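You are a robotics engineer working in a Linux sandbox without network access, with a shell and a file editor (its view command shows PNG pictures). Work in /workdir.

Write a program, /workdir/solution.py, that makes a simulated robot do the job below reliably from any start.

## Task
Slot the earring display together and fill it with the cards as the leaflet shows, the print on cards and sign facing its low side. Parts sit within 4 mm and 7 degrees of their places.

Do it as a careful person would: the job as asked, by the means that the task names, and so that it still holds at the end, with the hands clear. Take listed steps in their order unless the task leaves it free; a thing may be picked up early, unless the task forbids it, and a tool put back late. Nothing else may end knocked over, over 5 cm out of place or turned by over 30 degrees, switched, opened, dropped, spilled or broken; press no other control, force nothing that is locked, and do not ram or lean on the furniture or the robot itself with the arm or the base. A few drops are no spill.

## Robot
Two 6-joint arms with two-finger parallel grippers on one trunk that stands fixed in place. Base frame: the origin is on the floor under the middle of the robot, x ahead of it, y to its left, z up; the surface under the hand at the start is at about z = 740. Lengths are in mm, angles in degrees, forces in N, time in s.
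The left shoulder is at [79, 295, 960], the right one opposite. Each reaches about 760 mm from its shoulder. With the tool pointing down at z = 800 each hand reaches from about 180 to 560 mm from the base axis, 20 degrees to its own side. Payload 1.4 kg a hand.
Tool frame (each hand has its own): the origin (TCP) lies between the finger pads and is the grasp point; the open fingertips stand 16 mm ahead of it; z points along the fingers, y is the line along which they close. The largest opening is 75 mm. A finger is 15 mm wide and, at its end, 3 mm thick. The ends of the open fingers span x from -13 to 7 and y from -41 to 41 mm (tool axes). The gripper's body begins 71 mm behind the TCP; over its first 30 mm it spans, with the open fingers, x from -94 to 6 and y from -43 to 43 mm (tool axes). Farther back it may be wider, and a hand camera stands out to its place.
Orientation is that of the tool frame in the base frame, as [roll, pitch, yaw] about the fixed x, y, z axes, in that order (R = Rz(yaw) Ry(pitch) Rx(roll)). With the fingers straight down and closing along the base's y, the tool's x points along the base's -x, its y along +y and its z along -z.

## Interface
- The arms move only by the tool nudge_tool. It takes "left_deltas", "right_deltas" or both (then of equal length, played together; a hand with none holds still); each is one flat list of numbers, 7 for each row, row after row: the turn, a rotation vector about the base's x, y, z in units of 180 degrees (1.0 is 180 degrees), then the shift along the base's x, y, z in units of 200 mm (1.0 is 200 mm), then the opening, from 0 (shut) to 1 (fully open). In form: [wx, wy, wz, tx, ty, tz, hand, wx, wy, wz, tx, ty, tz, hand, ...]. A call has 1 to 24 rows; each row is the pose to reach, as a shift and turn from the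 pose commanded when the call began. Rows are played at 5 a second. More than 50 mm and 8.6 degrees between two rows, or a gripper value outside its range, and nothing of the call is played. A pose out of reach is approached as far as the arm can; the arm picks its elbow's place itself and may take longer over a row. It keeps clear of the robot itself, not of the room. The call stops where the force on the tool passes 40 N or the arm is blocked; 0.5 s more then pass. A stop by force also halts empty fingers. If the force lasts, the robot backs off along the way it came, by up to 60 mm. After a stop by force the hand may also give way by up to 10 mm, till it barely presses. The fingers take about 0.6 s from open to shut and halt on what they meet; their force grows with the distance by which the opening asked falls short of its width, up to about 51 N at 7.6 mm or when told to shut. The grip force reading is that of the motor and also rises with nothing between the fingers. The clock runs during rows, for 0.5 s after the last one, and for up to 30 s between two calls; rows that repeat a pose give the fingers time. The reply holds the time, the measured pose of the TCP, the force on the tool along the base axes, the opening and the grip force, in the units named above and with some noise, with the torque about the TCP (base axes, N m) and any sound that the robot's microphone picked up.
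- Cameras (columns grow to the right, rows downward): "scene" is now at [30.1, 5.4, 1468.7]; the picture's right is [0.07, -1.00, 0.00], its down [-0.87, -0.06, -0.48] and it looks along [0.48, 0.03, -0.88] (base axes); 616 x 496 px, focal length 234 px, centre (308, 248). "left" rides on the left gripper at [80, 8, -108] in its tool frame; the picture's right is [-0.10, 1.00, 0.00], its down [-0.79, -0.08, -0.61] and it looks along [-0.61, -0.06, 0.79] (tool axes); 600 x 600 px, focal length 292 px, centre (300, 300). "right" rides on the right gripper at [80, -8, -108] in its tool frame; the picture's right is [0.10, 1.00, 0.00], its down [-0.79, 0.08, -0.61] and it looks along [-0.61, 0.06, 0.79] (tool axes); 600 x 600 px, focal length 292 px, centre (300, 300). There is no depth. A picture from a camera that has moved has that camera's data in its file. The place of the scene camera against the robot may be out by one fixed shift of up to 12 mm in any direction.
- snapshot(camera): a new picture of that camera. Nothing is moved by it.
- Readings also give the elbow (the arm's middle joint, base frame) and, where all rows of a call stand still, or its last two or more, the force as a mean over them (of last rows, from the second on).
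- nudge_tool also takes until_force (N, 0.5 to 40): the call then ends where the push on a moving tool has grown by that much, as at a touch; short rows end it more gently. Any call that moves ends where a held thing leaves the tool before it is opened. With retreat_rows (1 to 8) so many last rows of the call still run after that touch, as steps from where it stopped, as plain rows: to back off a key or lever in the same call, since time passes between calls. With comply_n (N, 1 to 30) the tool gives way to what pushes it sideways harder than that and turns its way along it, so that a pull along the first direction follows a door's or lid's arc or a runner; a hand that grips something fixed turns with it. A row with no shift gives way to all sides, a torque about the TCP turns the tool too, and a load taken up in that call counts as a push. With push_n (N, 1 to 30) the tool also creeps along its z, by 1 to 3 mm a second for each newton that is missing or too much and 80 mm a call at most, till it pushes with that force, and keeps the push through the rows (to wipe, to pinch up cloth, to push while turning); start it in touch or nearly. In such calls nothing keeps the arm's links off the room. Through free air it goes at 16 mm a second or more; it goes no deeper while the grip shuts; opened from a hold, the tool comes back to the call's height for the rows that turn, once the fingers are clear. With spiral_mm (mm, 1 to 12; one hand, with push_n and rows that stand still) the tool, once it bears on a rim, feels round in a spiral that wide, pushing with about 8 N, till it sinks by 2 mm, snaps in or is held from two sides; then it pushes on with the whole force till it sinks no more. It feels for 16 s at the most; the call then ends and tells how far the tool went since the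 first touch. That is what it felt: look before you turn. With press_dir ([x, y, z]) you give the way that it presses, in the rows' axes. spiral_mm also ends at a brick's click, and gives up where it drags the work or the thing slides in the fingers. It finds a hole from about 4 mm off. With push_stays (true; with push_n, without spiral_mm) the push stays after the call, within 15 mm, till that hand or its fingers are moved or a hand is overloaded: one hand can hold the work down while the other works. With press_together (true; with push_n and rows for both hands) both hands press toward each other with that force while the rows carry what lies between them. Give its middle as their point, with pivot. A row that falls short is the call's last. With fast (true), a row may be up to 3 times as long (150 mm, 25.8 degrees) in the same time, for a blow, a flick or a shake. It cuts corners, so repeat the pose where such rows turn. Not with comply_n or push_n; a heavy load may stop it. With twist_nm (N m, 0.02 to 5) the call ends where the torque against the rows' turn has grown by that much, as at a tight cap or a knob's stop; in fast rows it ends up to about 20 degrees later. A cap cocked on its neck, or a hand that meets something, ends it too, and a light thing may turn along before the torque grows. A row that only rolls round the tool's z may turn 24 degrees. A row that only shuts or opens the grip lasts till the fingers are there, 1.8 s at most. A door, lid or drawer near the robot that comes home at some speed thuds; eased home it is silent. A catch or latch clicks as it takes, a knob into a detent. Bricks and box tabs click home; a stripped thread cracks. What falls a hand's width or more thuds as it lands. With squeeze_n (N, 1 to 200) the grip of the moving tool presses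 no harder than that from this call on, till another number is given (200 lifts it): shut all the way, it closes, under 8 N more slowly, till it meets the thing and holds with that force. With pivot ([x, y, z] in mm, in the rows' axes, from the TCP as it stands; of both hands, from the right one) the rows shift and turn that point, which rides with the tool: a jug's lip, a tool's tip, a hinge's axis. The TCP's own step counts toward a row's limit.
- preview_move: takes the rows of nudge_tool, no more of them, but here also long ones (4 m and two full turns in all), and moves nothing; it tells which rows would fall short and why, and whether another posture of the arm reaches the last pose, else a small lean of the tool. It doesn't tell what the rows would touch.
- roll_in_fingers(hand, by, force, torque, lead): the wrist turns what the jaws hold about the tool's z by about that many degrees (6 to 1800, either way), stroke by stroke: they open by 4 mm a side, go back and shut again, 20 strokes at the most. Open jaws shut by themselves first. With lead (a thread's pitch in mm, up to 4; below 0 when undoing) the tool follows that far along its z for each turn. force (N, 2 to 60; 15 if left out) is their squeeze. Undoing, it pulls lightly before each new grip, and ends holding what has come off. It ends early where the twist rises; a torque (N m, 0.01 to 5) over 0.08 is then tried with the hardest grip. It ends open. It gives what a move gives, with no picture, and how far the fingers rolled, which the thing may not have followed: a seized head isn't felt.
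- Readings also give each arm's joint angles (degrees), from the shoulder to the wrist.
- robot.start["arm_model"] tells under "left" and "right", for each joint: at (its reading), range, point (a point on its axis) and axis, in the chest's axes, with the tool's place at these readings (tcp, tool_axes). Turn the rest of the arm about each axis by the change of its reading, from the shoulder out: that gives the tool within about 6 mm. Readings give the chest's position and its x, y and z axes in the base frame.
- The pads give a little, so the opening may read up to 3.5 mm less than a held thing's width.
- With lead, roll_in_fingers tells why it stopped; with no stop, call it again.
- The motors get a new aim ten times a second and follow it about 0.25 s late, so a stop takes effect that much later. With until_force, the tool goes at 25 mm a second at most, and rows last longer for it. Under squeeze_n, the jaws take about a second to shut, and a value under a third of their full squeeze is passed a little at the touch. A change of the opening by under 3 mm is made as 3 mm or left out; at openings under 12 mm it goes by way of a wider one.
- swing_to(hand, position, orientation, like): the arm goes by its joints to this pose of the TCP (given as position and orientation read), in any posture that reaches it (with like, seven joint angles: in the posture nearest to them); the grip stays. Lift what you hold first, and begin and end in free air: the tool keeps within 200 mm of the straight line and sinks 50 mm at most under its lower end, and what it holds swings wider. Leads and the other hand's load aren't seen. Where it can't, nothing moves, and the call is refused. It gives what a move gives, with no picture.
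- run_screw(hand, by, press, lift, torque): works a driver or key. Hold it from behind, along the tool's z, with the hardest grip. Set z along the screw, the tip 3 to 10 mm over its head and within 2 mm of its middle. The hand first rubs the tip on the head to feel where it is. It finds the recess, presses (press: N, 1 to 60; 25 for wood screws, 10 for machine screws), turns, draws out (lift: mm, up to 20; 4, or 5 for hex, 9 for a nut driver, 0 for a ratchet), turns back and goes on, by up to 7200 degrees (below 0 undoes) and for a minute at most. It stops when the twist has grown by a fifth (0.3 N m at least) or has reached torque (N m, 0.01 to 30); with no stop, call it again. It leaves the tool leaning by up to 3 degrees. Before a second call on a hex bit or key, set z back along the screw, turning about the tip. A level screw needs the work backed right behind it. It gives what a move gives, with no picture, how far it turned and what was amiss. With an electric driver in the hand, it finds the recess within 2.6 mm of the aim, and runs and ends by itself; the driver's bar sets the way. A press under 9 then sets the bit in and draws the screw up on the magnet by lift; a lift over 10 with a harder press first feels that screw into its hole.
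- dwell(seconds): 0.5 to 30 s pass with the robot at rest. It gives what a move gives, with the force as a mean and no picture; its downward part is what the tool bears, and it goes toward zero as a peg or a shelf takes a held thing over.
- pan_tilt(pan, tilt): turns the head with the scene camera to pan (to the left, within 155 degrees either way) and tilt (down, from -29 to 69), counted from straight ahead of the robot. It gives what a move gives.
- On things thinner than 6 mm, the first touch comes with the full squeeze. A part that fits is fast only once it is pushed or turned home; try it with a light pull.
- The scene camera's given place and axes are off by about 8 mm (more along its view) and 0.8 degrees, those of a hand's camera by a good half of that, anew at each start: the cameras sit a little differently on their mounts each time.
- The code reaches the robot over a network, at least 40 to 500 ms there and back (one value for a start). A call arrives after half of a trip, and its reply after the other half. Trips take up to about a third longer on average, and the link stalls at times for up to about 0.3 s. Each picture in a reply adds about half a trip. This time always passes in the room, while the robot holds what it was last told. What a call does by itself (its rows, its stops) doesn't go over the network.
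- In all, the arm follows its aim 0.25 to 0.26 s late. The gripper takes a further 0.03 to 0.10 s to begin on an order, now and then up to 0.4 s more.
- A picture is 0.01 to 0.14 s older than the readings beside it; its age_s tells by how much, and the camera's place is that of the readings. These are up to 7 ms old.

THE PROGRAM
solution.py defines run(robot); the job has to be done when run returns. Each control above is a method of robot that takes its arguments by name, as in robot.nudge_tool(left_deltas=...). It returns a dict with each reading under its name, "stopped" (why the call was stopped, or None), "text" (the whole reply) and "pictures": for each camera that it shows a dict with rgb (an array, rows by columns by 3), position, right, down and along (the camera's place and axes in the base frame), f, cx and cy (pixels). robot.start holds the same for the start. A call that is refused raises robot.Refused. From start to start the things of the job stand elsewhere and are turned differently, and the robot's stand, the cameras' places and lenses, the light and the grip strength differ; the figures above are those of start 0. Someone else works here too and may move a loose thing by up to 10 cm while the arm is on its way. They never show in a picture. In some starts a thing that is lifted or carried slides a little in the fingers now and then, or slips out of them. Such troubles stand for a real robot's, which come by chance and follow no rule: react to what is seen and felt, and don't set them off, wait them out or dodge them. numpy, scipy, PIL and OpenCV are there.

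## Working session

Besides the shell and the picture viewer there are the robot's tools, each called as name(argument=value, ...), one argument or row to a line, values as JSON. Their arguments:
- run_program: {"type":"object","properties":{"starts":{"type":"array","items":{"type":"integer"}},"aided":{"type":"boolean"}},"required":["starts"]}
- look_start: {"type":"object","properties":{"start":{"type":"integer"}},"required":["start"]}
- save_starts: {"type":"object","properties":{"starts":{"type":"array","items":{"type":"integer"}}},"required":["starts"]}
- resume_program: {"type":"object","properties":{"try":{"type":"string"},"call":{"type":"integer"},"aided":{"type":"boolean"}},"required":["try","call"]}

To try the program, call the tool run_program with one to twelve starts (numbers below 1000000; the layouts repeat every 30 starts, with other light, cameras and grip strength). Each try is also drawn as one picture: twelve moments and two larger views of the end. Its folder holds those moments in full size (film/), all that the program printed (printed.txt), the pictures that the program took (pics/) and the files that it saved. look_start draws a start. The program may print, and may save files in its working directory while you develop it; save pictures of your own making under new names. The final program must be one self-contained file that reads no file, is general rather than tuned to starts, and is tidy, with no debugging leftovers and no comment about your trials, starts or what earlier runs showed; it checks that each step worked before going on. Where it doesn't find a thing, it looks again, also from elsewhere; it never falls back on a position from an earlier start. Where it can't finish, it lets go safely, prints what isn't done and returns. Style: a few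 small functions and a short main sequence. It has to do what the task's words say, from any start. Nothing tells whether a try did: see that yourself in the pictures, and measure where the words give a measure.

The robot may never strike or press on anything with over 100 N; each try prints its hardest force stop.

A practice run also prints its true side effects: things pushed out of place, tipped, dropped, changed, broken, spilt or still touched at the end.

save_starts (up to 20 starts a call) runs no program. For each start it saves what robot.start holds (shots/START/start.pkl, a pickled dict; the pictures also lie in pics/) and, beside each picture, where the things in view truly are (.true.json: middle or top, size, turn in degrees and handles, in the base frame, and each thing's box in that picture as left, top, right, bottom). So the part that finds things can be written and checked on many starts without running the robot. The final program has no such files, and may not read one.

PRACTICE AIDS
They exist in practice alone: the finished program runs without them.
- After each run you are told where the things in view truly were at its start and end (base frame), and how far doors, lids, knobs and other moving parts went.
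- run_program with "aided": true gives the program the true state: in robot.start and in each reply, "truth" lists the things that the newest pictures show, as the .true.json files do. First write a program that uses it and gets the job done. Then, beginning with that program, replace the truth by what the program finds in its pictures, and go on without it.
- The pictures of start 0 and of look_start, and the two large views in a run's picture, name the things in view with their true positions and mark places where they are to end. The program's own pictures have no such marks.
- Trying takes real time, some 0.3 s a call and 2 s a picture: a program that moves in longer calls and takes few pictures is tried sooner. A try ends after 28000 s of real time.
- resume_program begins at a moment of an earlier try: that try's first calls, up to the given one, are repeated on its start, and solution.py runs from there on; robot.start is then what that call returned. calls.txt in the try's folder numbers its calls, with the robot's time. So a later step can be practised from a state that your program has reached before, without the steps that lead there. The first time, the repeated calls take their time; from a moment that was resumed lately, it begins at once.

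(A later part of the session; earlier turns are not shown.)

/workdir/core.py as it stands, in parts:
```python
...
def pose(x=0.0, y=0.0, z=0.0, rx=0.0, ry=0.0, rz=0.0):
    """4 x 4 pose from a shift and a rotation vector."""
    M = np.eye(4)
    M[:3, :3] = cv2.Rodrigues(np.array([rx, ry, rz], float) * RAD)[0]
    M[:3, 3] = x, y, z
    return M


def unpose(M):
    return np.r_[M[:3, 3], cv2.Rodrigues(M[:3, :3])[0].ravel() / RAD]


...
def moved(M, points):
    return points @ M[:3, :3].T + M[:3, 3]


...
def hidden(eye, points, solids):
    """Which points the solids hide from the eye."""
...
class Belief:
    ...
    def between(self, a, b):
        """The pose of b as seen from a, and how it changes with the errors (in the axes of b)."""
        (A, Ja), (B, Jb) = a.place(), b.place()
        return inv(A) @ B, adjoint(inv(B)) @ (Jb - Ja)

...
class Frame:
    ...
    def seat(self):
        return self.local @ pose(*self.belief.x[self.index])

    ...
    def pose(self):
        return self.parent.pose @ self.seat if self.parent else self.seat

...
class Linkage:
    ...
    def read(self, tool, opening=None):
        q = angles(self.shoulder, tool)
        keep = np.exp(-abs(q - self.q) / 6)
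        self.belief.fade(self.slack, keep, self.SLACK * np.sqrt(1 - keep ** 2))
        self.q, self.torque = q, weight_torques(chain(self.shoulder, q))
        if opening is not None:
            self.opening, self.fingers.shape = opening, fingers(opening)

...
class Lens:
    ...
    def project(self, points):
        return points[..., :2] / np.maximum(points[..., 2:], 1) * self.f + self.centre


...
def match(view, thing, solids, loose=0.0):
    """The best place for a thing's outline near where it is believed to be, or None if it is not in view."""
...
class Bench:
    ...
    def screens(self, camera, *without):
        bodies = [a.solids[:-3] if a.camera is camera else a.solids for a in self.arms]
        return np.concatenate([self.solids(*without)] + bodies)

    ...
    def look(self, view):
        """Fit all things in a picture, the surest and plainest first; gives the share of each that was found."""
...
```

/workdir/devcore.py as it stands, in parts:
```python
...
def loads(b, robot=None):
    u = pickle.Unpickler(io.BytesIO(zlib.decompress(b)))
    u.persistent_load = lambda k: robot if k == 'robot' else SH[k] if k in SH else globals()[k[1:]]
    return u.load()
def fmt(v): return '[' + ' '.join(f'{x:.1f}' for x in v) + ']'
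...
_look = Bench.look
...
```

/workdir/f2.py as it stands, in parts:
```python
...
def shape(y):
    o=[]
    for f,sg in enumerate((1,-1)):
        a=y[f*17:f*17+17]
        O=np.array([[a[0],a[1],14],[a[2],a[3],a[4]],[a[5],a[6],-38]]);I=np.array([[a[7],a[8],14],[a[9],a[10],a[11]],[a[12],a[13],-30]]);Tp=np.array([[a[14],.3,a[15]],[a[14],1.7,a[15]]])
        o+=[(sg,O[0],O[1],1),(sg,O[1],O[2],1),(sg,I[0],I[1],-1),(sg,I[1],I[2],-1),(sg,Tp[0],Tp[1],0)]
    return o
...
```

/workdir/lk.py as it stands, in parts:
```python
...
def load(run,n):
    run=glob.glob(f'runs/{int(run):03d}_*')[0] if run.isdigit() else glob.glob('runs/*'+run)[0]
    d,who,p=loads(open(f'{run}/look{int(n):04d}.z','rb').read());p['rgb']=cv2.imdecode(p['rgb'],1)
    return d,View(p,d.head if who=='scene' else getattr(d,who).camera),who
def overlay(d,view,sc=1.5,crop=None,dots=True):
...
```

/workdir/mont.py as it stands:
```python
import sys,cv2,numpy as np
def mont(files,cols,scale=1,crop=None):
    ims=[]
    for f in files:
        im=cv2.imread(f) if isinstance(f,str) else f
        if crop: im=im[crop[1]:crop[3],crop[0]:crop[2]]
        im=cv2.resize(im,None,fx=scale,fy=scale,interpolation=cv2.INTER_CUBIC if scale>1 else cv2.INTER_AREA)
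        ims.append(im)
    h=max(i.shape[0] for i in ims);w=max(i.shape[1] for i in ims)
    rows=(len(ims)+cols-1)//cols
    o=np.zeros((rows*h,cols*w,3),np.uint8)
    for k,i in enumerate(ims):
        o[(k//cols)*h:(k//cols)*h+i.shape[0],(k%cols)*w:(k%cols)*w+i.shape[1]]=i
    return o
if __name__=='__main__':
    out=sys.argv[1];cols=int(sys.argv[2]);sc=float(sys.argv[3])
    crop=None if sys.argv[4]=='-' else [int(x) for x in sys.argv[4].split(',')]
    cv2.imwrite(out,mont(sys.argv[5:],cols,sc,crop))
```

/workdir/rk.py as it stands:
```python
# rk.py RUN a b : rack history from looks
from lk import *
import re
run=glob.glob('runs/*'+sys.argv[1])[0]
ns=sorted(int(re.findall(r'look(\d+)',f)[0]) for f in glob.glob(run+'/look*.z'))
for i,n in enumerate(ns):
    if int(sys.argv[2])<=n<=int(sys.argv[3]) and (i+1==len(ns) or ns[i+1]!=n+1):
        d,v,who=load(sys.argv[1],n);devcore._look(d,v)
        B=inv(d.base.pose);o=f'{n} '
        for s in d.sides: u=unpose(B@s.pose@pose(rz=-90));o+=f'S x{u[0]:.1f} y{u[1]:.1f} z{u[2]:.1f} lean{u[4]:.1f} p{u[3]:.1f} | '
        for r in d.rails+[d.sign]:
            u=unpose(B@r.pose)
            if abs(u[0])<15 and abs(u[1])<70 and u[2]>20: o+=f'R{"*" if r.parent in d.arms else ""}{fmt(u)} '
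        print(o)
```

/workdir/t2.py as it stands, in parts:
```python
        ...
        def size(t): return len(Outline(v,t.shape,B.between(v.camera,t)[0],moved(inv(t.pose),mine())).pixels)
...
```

View /workdir/runs/024_start19/film.png

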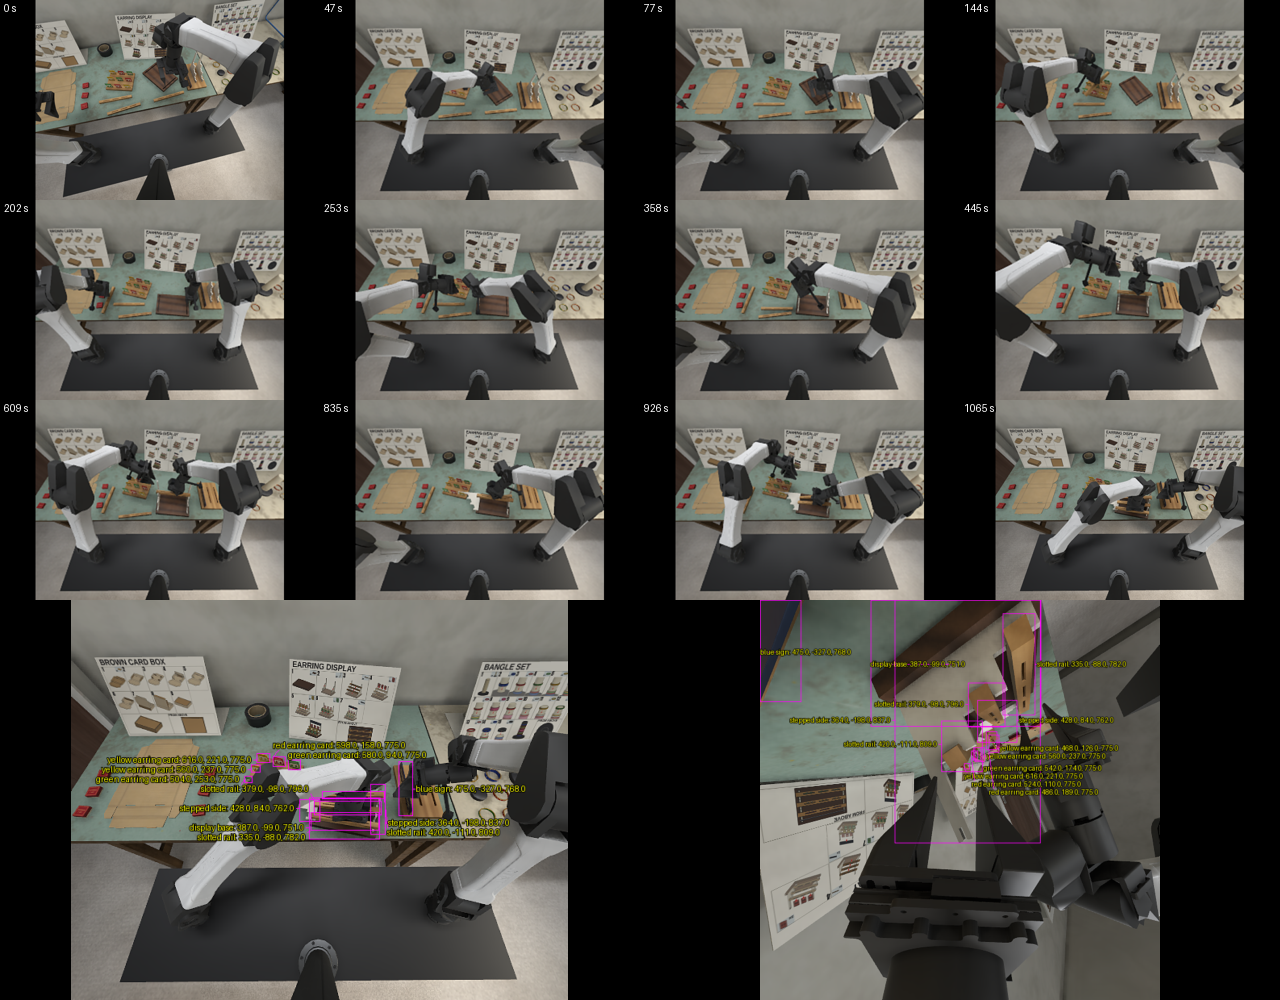

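```bash
cd /workdir && awk '/STEP 2/,0' runs/024_start19/log.txt | awk '/plan rail right/,0' | head -32 | cut -c1-150; python3 rk.py 024_start19 170 215 | cut -c1-150
```

```text
 157 t340 plan rail right [-30.0 0.0 20.0] tilt15 flip0 lean0
 160 t352 go left n1 q[55, -8, 98, 72, 0, 0]
 163 t364 go right n3 q[54, 67, 44, 57, 9, -34]
 164 t364 look right holder67 rail69 rail85 rail75
 166 t366 look right holder65 rail70 rail86 rail75
 168 t371 hover right n2 [0.4 0.1 -1.4 -0.1 -0.0 -0.0]
 171 t374 close_on rail True w17.6 off[1.8 0.0 3.1 0.0 -0.5 0.0]
 174 t384 go right n3 q[24, 29, 73, 71, 13, -59]
 176 t393 go left n1 q[-26, 12, 86, 39, -45, 14]
 177 t393 look left stand76 base88 rail*81 side80 sign76 side65
 178 t393 look right base83 holder82 rail80 rail85 rail*79 side58 side65
 180 t400 hover right n1 [0.2 0.3 0.1 -0.1 -0.1 -0.1]
 181 t400 look left stand74 rail*84 side73 sign70 side65
 182 t400 look right base71 holder72 rail68 rail*79 side53 side62
 185 t408 hover right n3 [-0.5 -0.5 0.1 0.0 0.2 0.1]
   insert rail off[0.1 -1.0 5.4 -0.1 -0.2 0.1] F[0.2 -0.1 4.0]
 190 t413 look left stand73 rail*84 side74 sign73 side67
 191 t413 look right base71 holder55 rail70 rail*81 side54 side60
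   pressed h6.3 off[-0.4 -2.1 6.0 -0.2 -0.1 0.1]
 194 t418 look left stand73 rail*83 side75 sign73 side67
 195 t418 look right base70 holder56 rail69 rail*79 side54 side61
   pressed h6.1 off[-0.4 -2.1 5.7 -0.1 -0.2 0.2]
 198 t424 look left stand74 rail*82 side71 sign73 side66
 199 t424 look right base68 holder60 rail68 rail*79 side54 side65
   pressed h6.3 off[-0.3 -2.1 5.7 -0.0 -0.3 0.1]
   insert rail off[-0.3 -2.1 5.7 -0.0 -0.3 0.1] F[0.6 0.6 2.8]
 204 t435 hover right n3 [0.9 -2.9 -0.1 -0.6 -0.4 0.2]
 205 t435 look left stand75 rail*76 side71 sign72 side53
 206 t435 look right base70 holder74 rail60 rail*80 side58 side32
 214 t454 hover right n8 [0.3 1.3 1.4 0.3 -0.1 0.0]
 215 t456 hover right n1 [0.4 0.3 -0.2 0.1 -0.1 -0.1]
 216 t460 go left n1 q[-18, 14, 113, -4, -37, 3]
178 S x-100.0 y0.1 z8.1 lean-0.2 p-0.2 | S x99.4 y-0.1 z7.6 lean-0.7 p-0.0 | R*[-1.7 36.7 200.2 0.2 -0.1 -0.6] 
182 S x-99.8 y0.1 z7.8 lean0.1 p-0.3 | S x99.9 y0.1 z7.7 lean-0.5 p0.1 | R*[-0.3 35.7 109.4 -0.0 0.1 -0.3] 
191 S x-99.7 y0.1 z7.7 lean-0.5 p-0.2 | S x100.0 y0.1 z7.6 lean-0.8 p0.1 | R*[-1.2 34.1 98.6 -0.2 -0.2 -0.0] 
195 S x-99.7 y0.2 z7.6 lean-0.5 p-0.1 | S x100.0 y0.1 z7.6 lean-0.8 p0.1 | R*[-1.2 34.0 98.3 -0.1 -0.3 0.1] 
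199 S x-99.7 y0.1 z7.5 lean-0.6 p-0.1 | S x100.0 y0.1 z7.4 lean-0.8 p0.0 | R*[-1.2 34.1 98.1 -0.0 -0.3 0.1] 
206 S x-99.7 y0.1 z7.6 lean1.7 p0.3 | S x100.0 y0.2 z7.6 lean0.1 p0.0 | R*[-0.7 31.3 107.9 -0.7 -1.9 0.5] 
```

```bash
cd /workdir && cat > zz.py <<'E'
# zz.py RUN "n,thing,x,y,z,half" ... : zoom crops (no dots / dots)
from lk import *
ims=[]
for a in sys.argv[2:]:
    n,t,x,y,z,h=a.split(',')
    d,v,who=load(sys.argv[1],n);devcore._look(d,v)
    for dots in (False,True): ims.append(overlay(d,v,200/int(h),(moved(eval('d.'+t).pose,np.array([float(x),float(y),float(z)])),int(h)),dots))
cv2.imwrite('v/a.png',mont(ims,4))
E
python3 zz.py 024_start19 198,sides[0],36,0,95,30 198,sides[1],36,0,95,30 199,sides[0],36,0,95,30 199,sides[1],36,0,95,30
```

```text
(no output)
```

View /workdir/v/a.png

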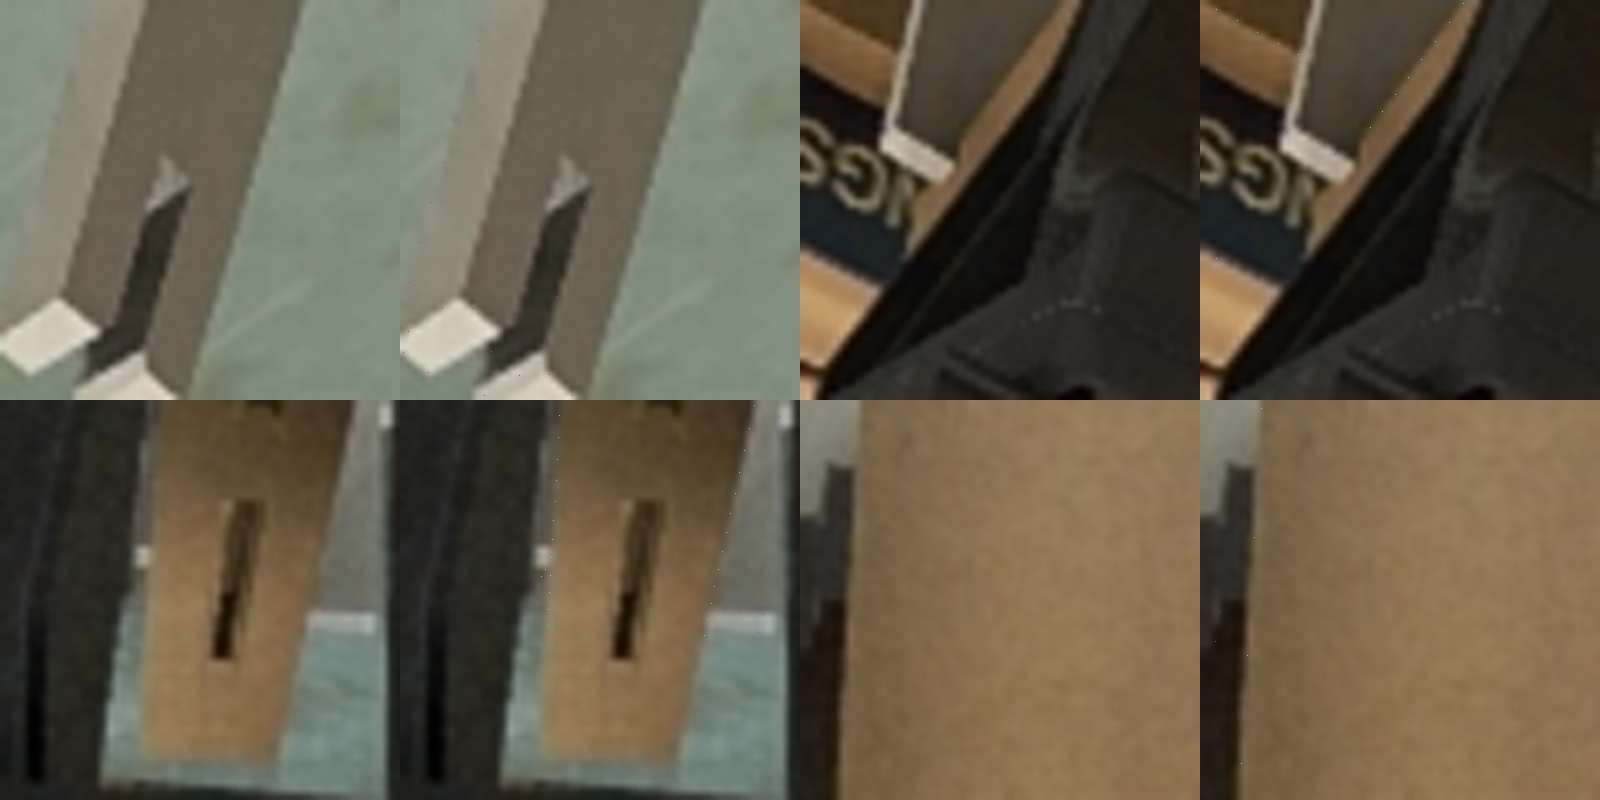

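```bash
cd /workdir && cat > sr.py <<'E'
# super-resolve planar features from saved looks
from lk import *
import re
feats={'notch36':('side',36,92,16,9),'notch-8':('side',-8,62,16,9),'post':('side',62,168,12,12),'under+':('rail',100,4,16,9),'under-':('rail',-100,4,16,9)}
best={k:[] for k in feats}
for run in ['023_start19','023_start25','023_start3','023_start8','023_start28','024_start25','024_start3']:
    for f in sorted(glob.glob(f'runs/{run}/look*.z'))[4:75]:
        n=int(re.findall(r'look(\d+)',f)[0]);d,v,who=load(run,n)
        if who=='scene': continue
        eye=v.camera.pose[:3,3];sol=None
        for k,(kind,x,z,hw,hh) in feats.items():
            for i,t in enumerate(d.sides if kind=='side' else d.rails):
                if t not in d.things: continue
                e=moved(inv(t.pose),eye);y=np.sign(e[1])*t.shape.size[1]/2
                p=np.array([x,y,z]);dist=norm(e-p);c=abs(e[1]-y)/dist
                sc=c*c*(292/dist)
                if sc<0.6: continue
                pts=moved(t.pose,np.array([p+(a,0,b) for a in(-hw*.8,0,hw*.8) for b in(-2,hh*.6)]))
                px=v.project(moved(inv(v.camera.pose),pts))
                if (abs(px-300)>290).any(): continue
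                if sol is None: sol=d.screens(v.camera)
                if hidden(eye,pts,sol).any(): continue
                if kind=='side' and any(norm((r.pose[:3,3]-moved(t.pose,p))[2])<12 for r in d.rails): continue
                best[k].append((sc,run,n,i))
ims=[]
for k,(kind,x,z,hw,hh) in feats.items():
    B=sorted(best[k],reverse=True)[:4];print(k,[(round(b[0],2),)+b[1:] for b in B])
    for sc,run,n,i in B:
        d,v,who=load(run,n);devcore._look(d,v);t=(d.sides if kind=='side' else d.rails)[i]
        v.rgb=cv2.imdecode(loads(open(f'runs/{run}/look{n:04d}.z','rb').read())[2]['rgb'],1).astype(np.float32)
        e=moved(inv(t.pose),v.camera.pose[:3,3]);y=np.sign(e[1])*t.shape.size[1]/2
        X,Z=np.meshgrid(np.arange(-16,16,0.1)+x,z-np.arange(-9,9,0.1))
        px=v.project(moved(inv(v.camera.pose)@t.pose,np.dstack([X,np.full_like(X,y),Z]))).astype(np.float32)
        im=cv2.remap(v.rgb,px[...,0],px[...,1],cv2.INTER_CUBIC);im=np.clip(im*200/np.percentile(im,95),0,255).astype(np.uint8)[:,:,::-1].copy()
        for a in range(-15,16): im[:(8 if a%5==0 else 3),160+a*10]=(0,0,255)
        for b in range(-8,9): im[90-b*10,:(8 if (b+z)%5==0 else 3)]=(0,0,255)
        ims.append(im)
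    ims+=[np.zeros((180,320,3),np.uint8)]*(4-len(B))
cv2.imwrite('v/a.png',mont(ims,4))
E
time OMP_NUM_THREADS=1 python3 sr.py
```

```text
notch36 [(np.float64(1.02), '023_start3', 124, 0), (np.float64(0.98), '024_start25', 127, 0), (np.float64(0.94), '023_start28', 260, 1), (np.float64(0.85), '023_start8', 103, 0)]
notch-8 [(np.float64(1.06), '023_start3', 106, 0), (np.float64(1.01), '023_start3', 110, 0), (np.float64(0.97), '023_start25', 75, 0), (np.float64(0.96), '023_start8', 86, 0)]
post [(np.float64(4.75), '023_start19', 177, 0), (np.float64(4.68), '024_start25', 266, 0), (np.float64(4.39), '024_start25', 294, 0), (np.float64(4.26), '024_start25', 219, 0)]
under+ [(np.float64(0.71), '024_start25', 293, 0)]
under- [(np.float64(0.97), '023_start8', 154, 0), (np.float64(0.85), '024_start3', 170, 0), (np.float64(0.77), '023_start25', 144, 0), (np.float64(0.7), '023_start25', 183, 1)]
real	0m13.797s
user	0m12.410s
sys	0m1.003s
```

View /workdir/v/a.png

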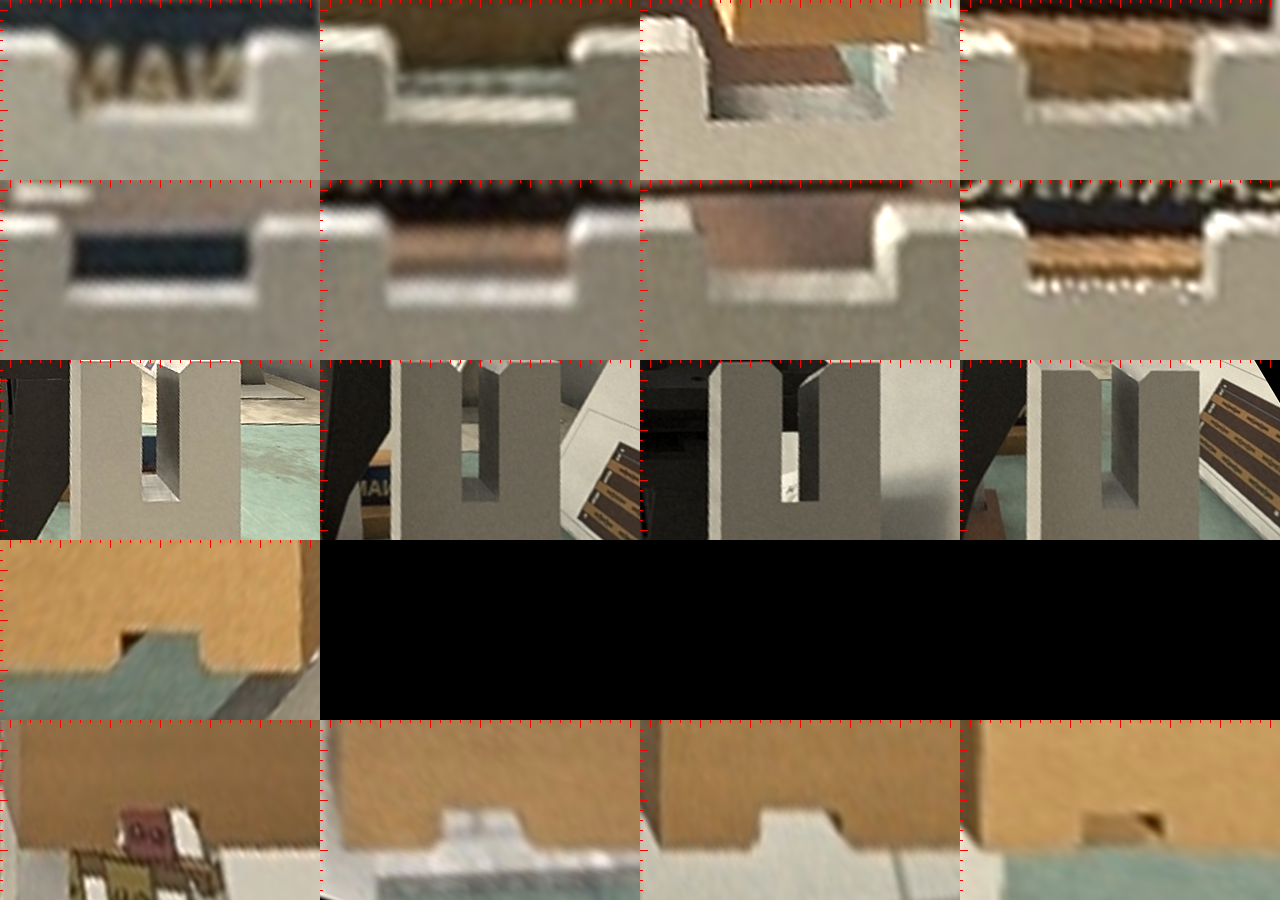

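```bash
cd /workdir; python3 lk.py 024_start19 198 199 205 206 -s1.05; sed -n '186,206p' runs/024_start19/calls.txt | cut -c1-220
```

```text
198 left stand73 rail*81 side70 sign69 side65
199 right base67 holder62 rail67 rail*76 side54 side66 red32 gree42
205 left stand73 rail*73 side69 sign64 side53
206 right base69 holder71 rail60 rail*78 side58 side33 red0 gree48
186 409.5 s nudge_tool
187 410.7 s nudge_tool
188 411.9 s nudge_tool
189 413.2 s nudge_tool
190 413.5 s snapshot
191 414.0 s snapshot
192 416.8 s nudge_tool
193 418.3 s nudge_tool
194 418.5 s snapshot
195 419.0 s snapshot
196 421.9 s nudge_tool
197 423.7 s nudge_tool
198 423.9 s snapshot
199 424.4 s snapshot
200 426.5 s nudge_tool
201 428.4 s nudge_tool
202 430.3 s nudge_tool
203 432.5 s nudge_tool
204 434.6 s nudge_tool
205 434.8 s snapshot
206 435.4 s snapshot
```

View /workdir/v/a.png

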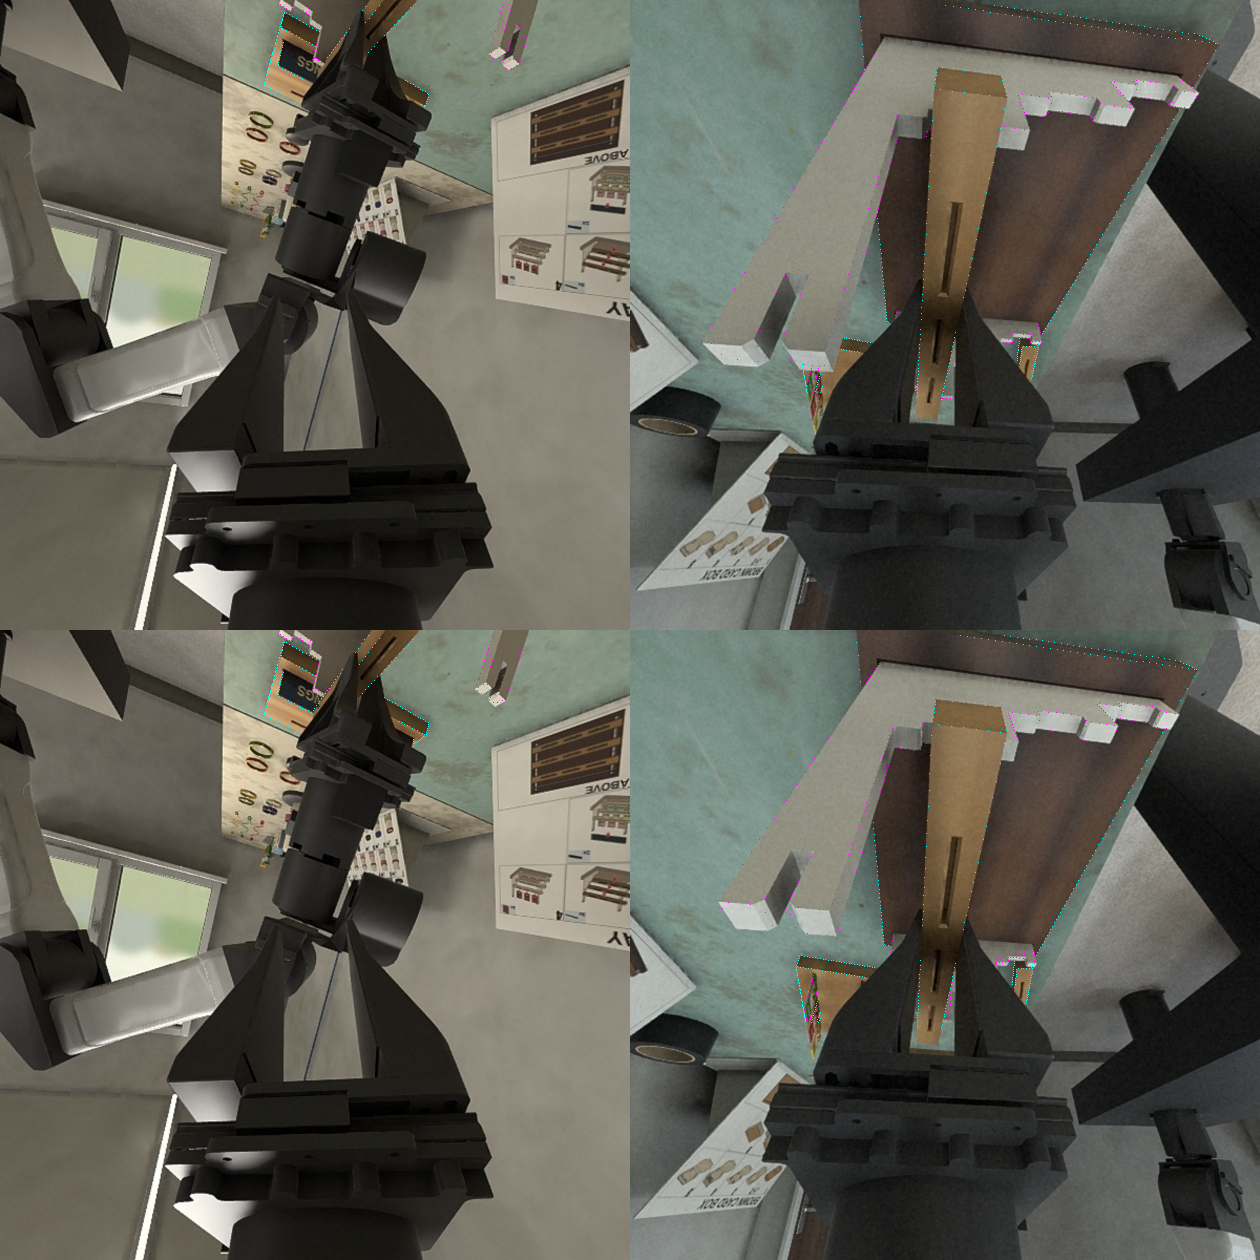

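```bash
cd /workdir && ls runs/023_start28/look02[0-5]*.z | sed 's/.*look//' | tr '\n' ' '; python3 lk.py 023_start28 212 213 230 231 -s1.05
```

```text
0204.z 0205.z 0208.z 0209.z 0212.z 0213.z 0218.z 0219.z 0226.z 0227.z 0230.z 0231.z 0234.z 0235.z 0240.z 0241.z 0247.z 0248.z 0251.z 0252.z 0255.z 0256.z 212 right stand77 rail81 rail*48 side73 side69 sign57
213 left base70 stand77 rail*56 side59 sign81
230 right base62 stand78 rail83 rail*79 side72 side63 sign57
231 left base69 stand77 side58 rail*70 sign81
```

View /workdir/v/a.png

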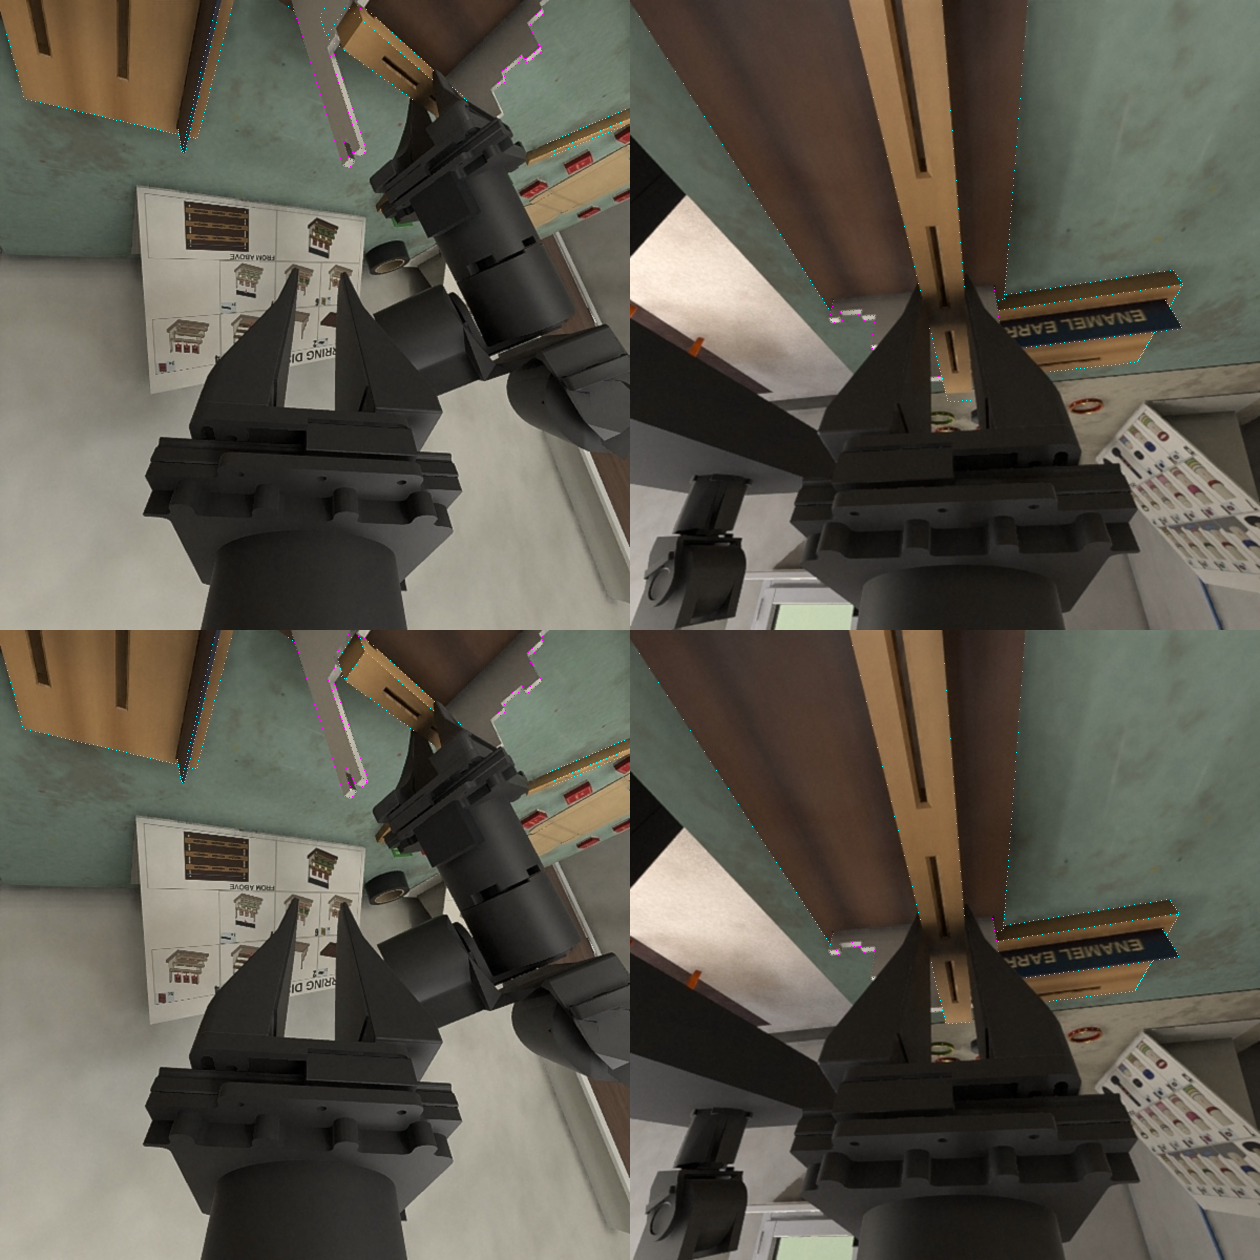

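```bash
cd /workdir
cat > sl.py <<'E'
# slides of held parts in saved looks
from lk import *
import re
for run in sys.argv[1:]:
    for f in sorted(glob.glob(f'runs/{run}/look*.z')):
        n=int(re.findall(r'look(\d+)',f)[0]);d,v,who=load(run,n)
        for a in d.arms:
            t=a.held
            if not t or t is d.base or who=='scene': continue
            sol=moved(inv(t.pose),d.screens(v.camera));now=d.belief.between(v.camera,t)[0]
            m=match(v,t,sol);w=match(v,t,sol,np.array([7,0.3,4,0.5,4,0.4]))
            if m is None or w is None: continue
            dm,dw=unpose(inv(now)@m.seen),unpose(inv(now)@w.seen)
            if abs(dw-dm)[[0,2,4]].max()>1.5 or abs(dw)[[0,2,4]].max()>2.5:
                print(run[4:],n,'own' if who==a.name else 'oth',t.name[:5],f'q{m.quality:.2f} s{m.surprise:.0f}',fmt(dm[[0,2,4]]),f'W q{w.quality:.2f} s{w.surprise:.0f}',fmt(dw[[0,2,4]]))
E
(OMP_NUM_THREADS=1 python3 sl.py 023_start28 023_start3 023_start8 024_start19 > s1.txt &  OMP_NUM_THREADS=1 python3 sl.py 023_start19 023_start25 023_start13 024_start3 024_start25 > s2.txt; wait); wc -l s1.txt s2.txt; grep -v "024_\|^start19 [3-5]" s1.txt | head -90
```

```text
  150 s1.txt
   61 s2.txt
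  211 total
start28 120 own side q0.59 s4 [-1.4 0.3 0.4] W q0.64 s2 [-4.5 -0.8 3.7]
start28 124 own side q0.55 s3 [0.1 0.2 0.1] W q0.58 s1 [-2.8 -0.6 3.0]
start28 133 own side q0.50 s1 [-0.2 0.1 0.1] W q0.53 s1 [-1.9 2.6 0.0]
start28 152 own side q0.61 s2 [-1.0 0.1 0.1] W q0.63 s1 [-2.3 1.7 -0.4]
start28 166 own side q0.52 s1 [-0.0 0.3 -0.0] W q0.55 s1 [-1.5 1.9 -0.4]
start28 193 oth rail q0.59 s17 [-9.3 5.1 -0.7] W q0.72 s6 [-17.4 1.7 -0.1]
start28 197 oth rail q0.48 s3 [-1.8 -0.1 -0.3] W q0.72 s5 [-14.4 -0.2 -0.5]
start28 198 own rail q0.53 s1 [-0.1 0.3 0.2] W q0.59 s2 [-8.2 -0.9 1.8]
start28 204 oth rail q0.48 s1 [-0.1 0.4 -0.2] W q0.74 s5 [-14.7 0.7 0.3]
start28 205 own rail q0.56 s0 [-0.1 0.1 0.1] W q0.70 s0 [-8.1 -0.8 1.4]
start28 208 oth rail q0.46 s0 [-0.4 -0.1 -0.1] W q0.74 s4 [-14.1 -0.3 0.1]
start28 212 oth rail q0.48 s0 [-0.0 0.1 -0.1] W q0.74 s4 [-14.1 0.3 -0.1]
start28 213 own rail q0.56 s0 [-0.0 0.1 0.1] W q0.68 s2 [-7.8 -0.7 1.1]
start28 218 oth rail q0.47 s1 [-0.6 -0.5 0.4] W q0.72 s4 [-13.0 -0.8 -0.0]
start28 226 oth rail q0.47 s1 [-0.5 -0.1 -0.0] W q0.74 s3 [-12.5 0.2 -0.0]
start28 227 own rail q0.67 s6 [-2.8 -1.8 0.9] W q0.67 s1 [-4.3 -1.5 0.8]
start28 241 own rail q0.64 s0 [-0.1 0.2 0.1] W q0.65 s0 [-2.4 0.7 -0.1]
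start28 248 own rail q0.66 s0 [-0.1 0.2 0.2] W q0.67 s0 [-2.0 0.6 -0.1]
start28 269 own rail q0.68 s0 [0.0 0.1 -0.0] W q0.70 s0 [-1.7 0.3 -0.3]
start28 273 own rail q0.67 s0 [-0.1 0.1 0.1] W q0.68 s0 [-2.0 0.4 -0.2]
start28 283 own rail q0.65 s1 [0.1 0.2 -0.0] W q0.66 s0 [-2.0 0.4 -0.4]
start28 313 oth rail q0.66 s2 [3.0 -0.2 -0.2] W q0.67 s1 [3.6 0.0 -0.2]
start28 521 own rail q0.37 s1 [0.4 0.2 -0.1] W q0.77 s1 [-3.3 1.7 -0.0]
start28 554 own rail q0.70 s1 [0.3 0.4 -0.0] W q0.73 s0 [0.2 2.0 -0.3]
start28 662 own rail q0.65 s2 [-1.0 -0.0 0.1] W q0.67 s1 [-1.2 1.6 -0.2]
start28 667 oth rail q0.48 s19 [-0.9 -0.7 2.9] W q0.72 s5 [0.2 -1.7 4.1]
start28 677 oth rail q0.41 s4 [-0.3 0.1 -0.6] W q0.67 s3 [3.7 -4.2 4.8]
start28 779 oth red c q0.89 s2 [-3.6 -1.9 -0.3] W q0.89 s0 [-3.7 -2.0 -0.3]
start28 784 own red c q0.66 s0 [-0.3 0.0 0.1] W q0.69 s0 [-2.3 1.5 1.2]
start28 814 oth red c q0.81 s1 [-2.3 0.3 0.3] W q0.82 s0 [-2.7 0.2 0.4]
start28 923 oth yello q0.62 s0 [0.0 0.2 -0.1] W q0.63 s1 [2.2 -3.5 0.7]
start28 943 oth yello q0.53 s5 [-2.5 1.6 -0.1] W q0.55 s2 [-7.9 0.4 1.5]
start28 947 oth yello q0.48 s1 [-0.3 -0.4 0.2] W q0.45 s1 [5.7 -3.3 2.3]
start28 956 oth yello q0.34 s0 [0.2 0.1 0.0] W q0.31 s0 [-2.4 1.6 -0.1]
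start28 976 oth yello q0.53 s1 [-1.1 0.0 0.5] W q0.53 s1 [-3.4 -0.6 1.3]
start28 988 oth yello q0.42 s3 [1.1 0.4 -0.1] W q0.44 s3 [8.1 -4.1 2.7]
start28 989 own yello q0.64 s0 [-0.1 -0.0 -0.2] W q0.63 s0 [-1.2 1.5 0.0]
start28 1009 oth green q0.80 s2 [-1.4 3.6 -0.0] W q0.80 s1 [-1.7 3.6 -0.0]
start28 1010 own green q0.63 s2 [-1.7 -0.4 0.1] W q0.63 s0 [-2.9 1.2 -1.5]
start28 1022 oth green q0.80 s0 [-0.5 -0.3 0.2] W q0.80 s2 [-1.4 -5.3 0.8]
start28 1023 own green q0.64 s0 [-0.0 0.1 -0.0] W q0.64 s0 [-1.6 1.2 -0.9]
start28 1096 oth green q0.77 s3 [0.8 -2.4 -0.9] W q0.78 s2 [0.6 -2.6 -0.9]
start28 1097 own green q0.57 s1 [-0.3 -0.2 -0.2] W q0.58 s0 [-0.6 1.4 -0.7]
start28 1133 oth sign q0.69 s3 [4.0 -1.0 -0.1] W q0.71 s1 [4.7 -1.4 -0.1]
start3 107 own side q0.55 s8 [0.3 -0.2 0.1] W q0.57 s3 [-1.5 -2.0 2.1]
start3 139 oth side q0.63 s2 [-3.8 1.3 0.5] W q0.63 s1 [-3.8 1.6 0.4]
start3 189 own rail q0.49 s0 [0.1 -0.0 -0.1] W q0.51 s0 [-2.4 0.2 -0.5]
start3 193 own rail q0.52 s1 [0.2 -0.0 -0.1] W q0.56 s0 [-1.8 -0.0 -0.6]
start3 197 own rail q0.54 s1 [0.1 -0.1 -0.1] W q0.56 s0 [-1.7 -0.1 -0.5]
start3 220 oth rail q0.70 s1 [-1.5 2.5 -0.0] W q0.71 s2 [-1.3 4.1 0.7]
start3 314 oth rail q0.73 s3 [-2.4 -1.3 -0.1] W q0.74 s0 [-2.8 -2.1 0.0]
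start3 399 own red c q0.51 s1 [0.7 0.5 -0.0] W q0.52 s1 [0.3 2.0 2.6]
start3 473 own yello q0.56 s0 [0.1 0.0 -0.2] W q0.56 s0 [-0.5 1.6 -0.9]
start3 499 oth yello q0.57 s3 [-2.9 2.0 1.7] W q0.57 s1 [-3.5 1.7 2.3]
start3 572 oth green q0.55 s1 [-0.0 -0.7 -0.3] W q0.60 s1 [-0.5 -2.3 -1.6]
start3 588 oth green q0.54 s0 [-0.9 -0.0 0.2] W q0.56 s1 [-0.9 -2.8 -0.7]
start3 610 oth green q0.71 s1 [-2.4 0.2 0.0] W q0.73 s0 [-3.0 -0.3 0.5]
start3 655 oth green q0.81 s4 [-0.8 2.5 1.0] W q0.81 s3 [-0.5 2.7 1.1]
start3 660 own green q0.52 s0 [-0.0 0.0 0.1] W q0.58 s0 [-0.5 -0.5 -1.6]
start3 666 oth green q0.65 s1 [-0.7 -0.0 -0.1] W q0.65 s1 [-2.1 -3.4 0.7]
start3 671 own green q0.55 s0 [-0.1 -0.0 0.0] W q0.64 s0 [-0.7 -0.1 -2.0]
start3 674 oth green q0.63 s0 [-0.0 0.2 -0.1] W q0.67 s1 [0.1 -3.1 0.5]
start3 675 own green q0.54 s0 [-0.1 -0.1 -0.0] W q0.62 s1 [-0.4 -0.5 -3.0]
start3 680 own green q0.43 s0 [-0.0 0.1 0.2] W q0.53 s2 [-3.8 -1.9 0.2]
start3 688 own green q0.49 s0 [0.1 0.2 0.3] W q0.60 s1 [0.3 -0.7 -3.1]
start3 692 own green q0.49 s0 [0.0 0.0 0.0] W q0.61 s1 [0.6 -0.9 -3.6]
start3 696 own green q0.48 s0 [-0.1 0.0 0.0] W q0.59 s1 [0.3 -0.7 -3.3]
start3 703 own green q0.49 s0 [0.1 0.1 0.2] W q0.52 s1 [-0.9 -1.3 -2.2]
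start3 712 oth green q0.39 s0 [0.2 -0.1 0.1] W q0.48 s1 [2.9 -1.3 2.6]
start3 713 own green q0.60 s0 [0.1 0.1 0.2] W q0.54 s1 [-1.2 -0.4 -2.5]
start3 716 oth green q0.46 s1 [0.3 -1.0 0.8] W q0.48 s1 [2.9 -2.2 1.6]
start3 720 oth green q0.42 s2 [0.2 -1.2 0.7] W q0.45 s2 [3.9 -2.1 1.8]
start3 721 own green q0.55 s0 [-0.2 -0.2 -0.3] W q0.60 s1 [-2.2 -1.1 -2.1]
start3 726 oth green q0.36 s0 [0.1 0.4 -0.2] W q0.37 s2 [3.9 -1.8 -5.0]
start3 727 own green q0.57 s2 [-0.2 -0.2 -0.1] W q0.68 s3 [-1.8 -2.2 -0.3]
start3 738 oth green q0.30 s1 [-0.1 -0.3 0.2] W q0.33 s1 [1.5 0.2 -0.2]
start3 739 own green q0.50 s1 [0.2 0.2 0.3] W q0.55 s2 [0.3 -1.5 -3.2]
start3 749 own green q0.54 s1 [0.1 0.1 0.2] W q0.62 s2 [-3.8 0.3 3.1]
start3 773 oth green q0.72 s3 [1.5 0.2 -0.3] W q0.71 s1 [3.0 0.9 -0.2]
start3 782 oth green q0.62 s4 [-1.0 -1.6 0.4] W q0.65 s1 [-2.3 -2.5 -0.1]
start3 783 own green q0.55 s0 [-0.0 0.0 -0.0] W q0.62 s1 [0.7 -0.2 -2.5]
start3 805 oth sign q0.63 s3 [4.2 1.2 -0.4] W q0.63 s1 [4.8 0.9 -0.5]
start3 806 own sign q0.68 s5 [-2.5 0.7 0.1] W q0.72 s0 [-3.8 -0.2 0.2]
start3 810 own sign q0.61 s2 [-0.6 -0.5 0.2] W q0.71 s1 [-2.3 -2.2 0.1]
start3 820 own sign q0.60 s2 [-0.4 -0.3 0.1] W q0.69 s1 [-1.8 -1.9 -0.1]
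start3 832 own sign q0.59 s1 [-0.4 -0.4 0.1] W q0.68 s1 [-1.4 -2.7 -0.6]
start8 87 own side q0.57 s7 [0.1 -1.2 0.3] W q0.63 s2 [-2.0 -2.0 2.6]
start8 99 own side q0.58 s3 [-0.9 -0.2 0.2] W q0.69 s1 [-2.3 -2.3 2.7]
start8 120 own side q0.59 s1 [0.0 -0.3 -0.0] W q0.67 s1 [-1.7 -1.6 2.3]
start8 124 own side q0.59 s1 [-0.1 -0.2 0.1] W q0.65 s1 [-1.7 -1.6 2.3]
```

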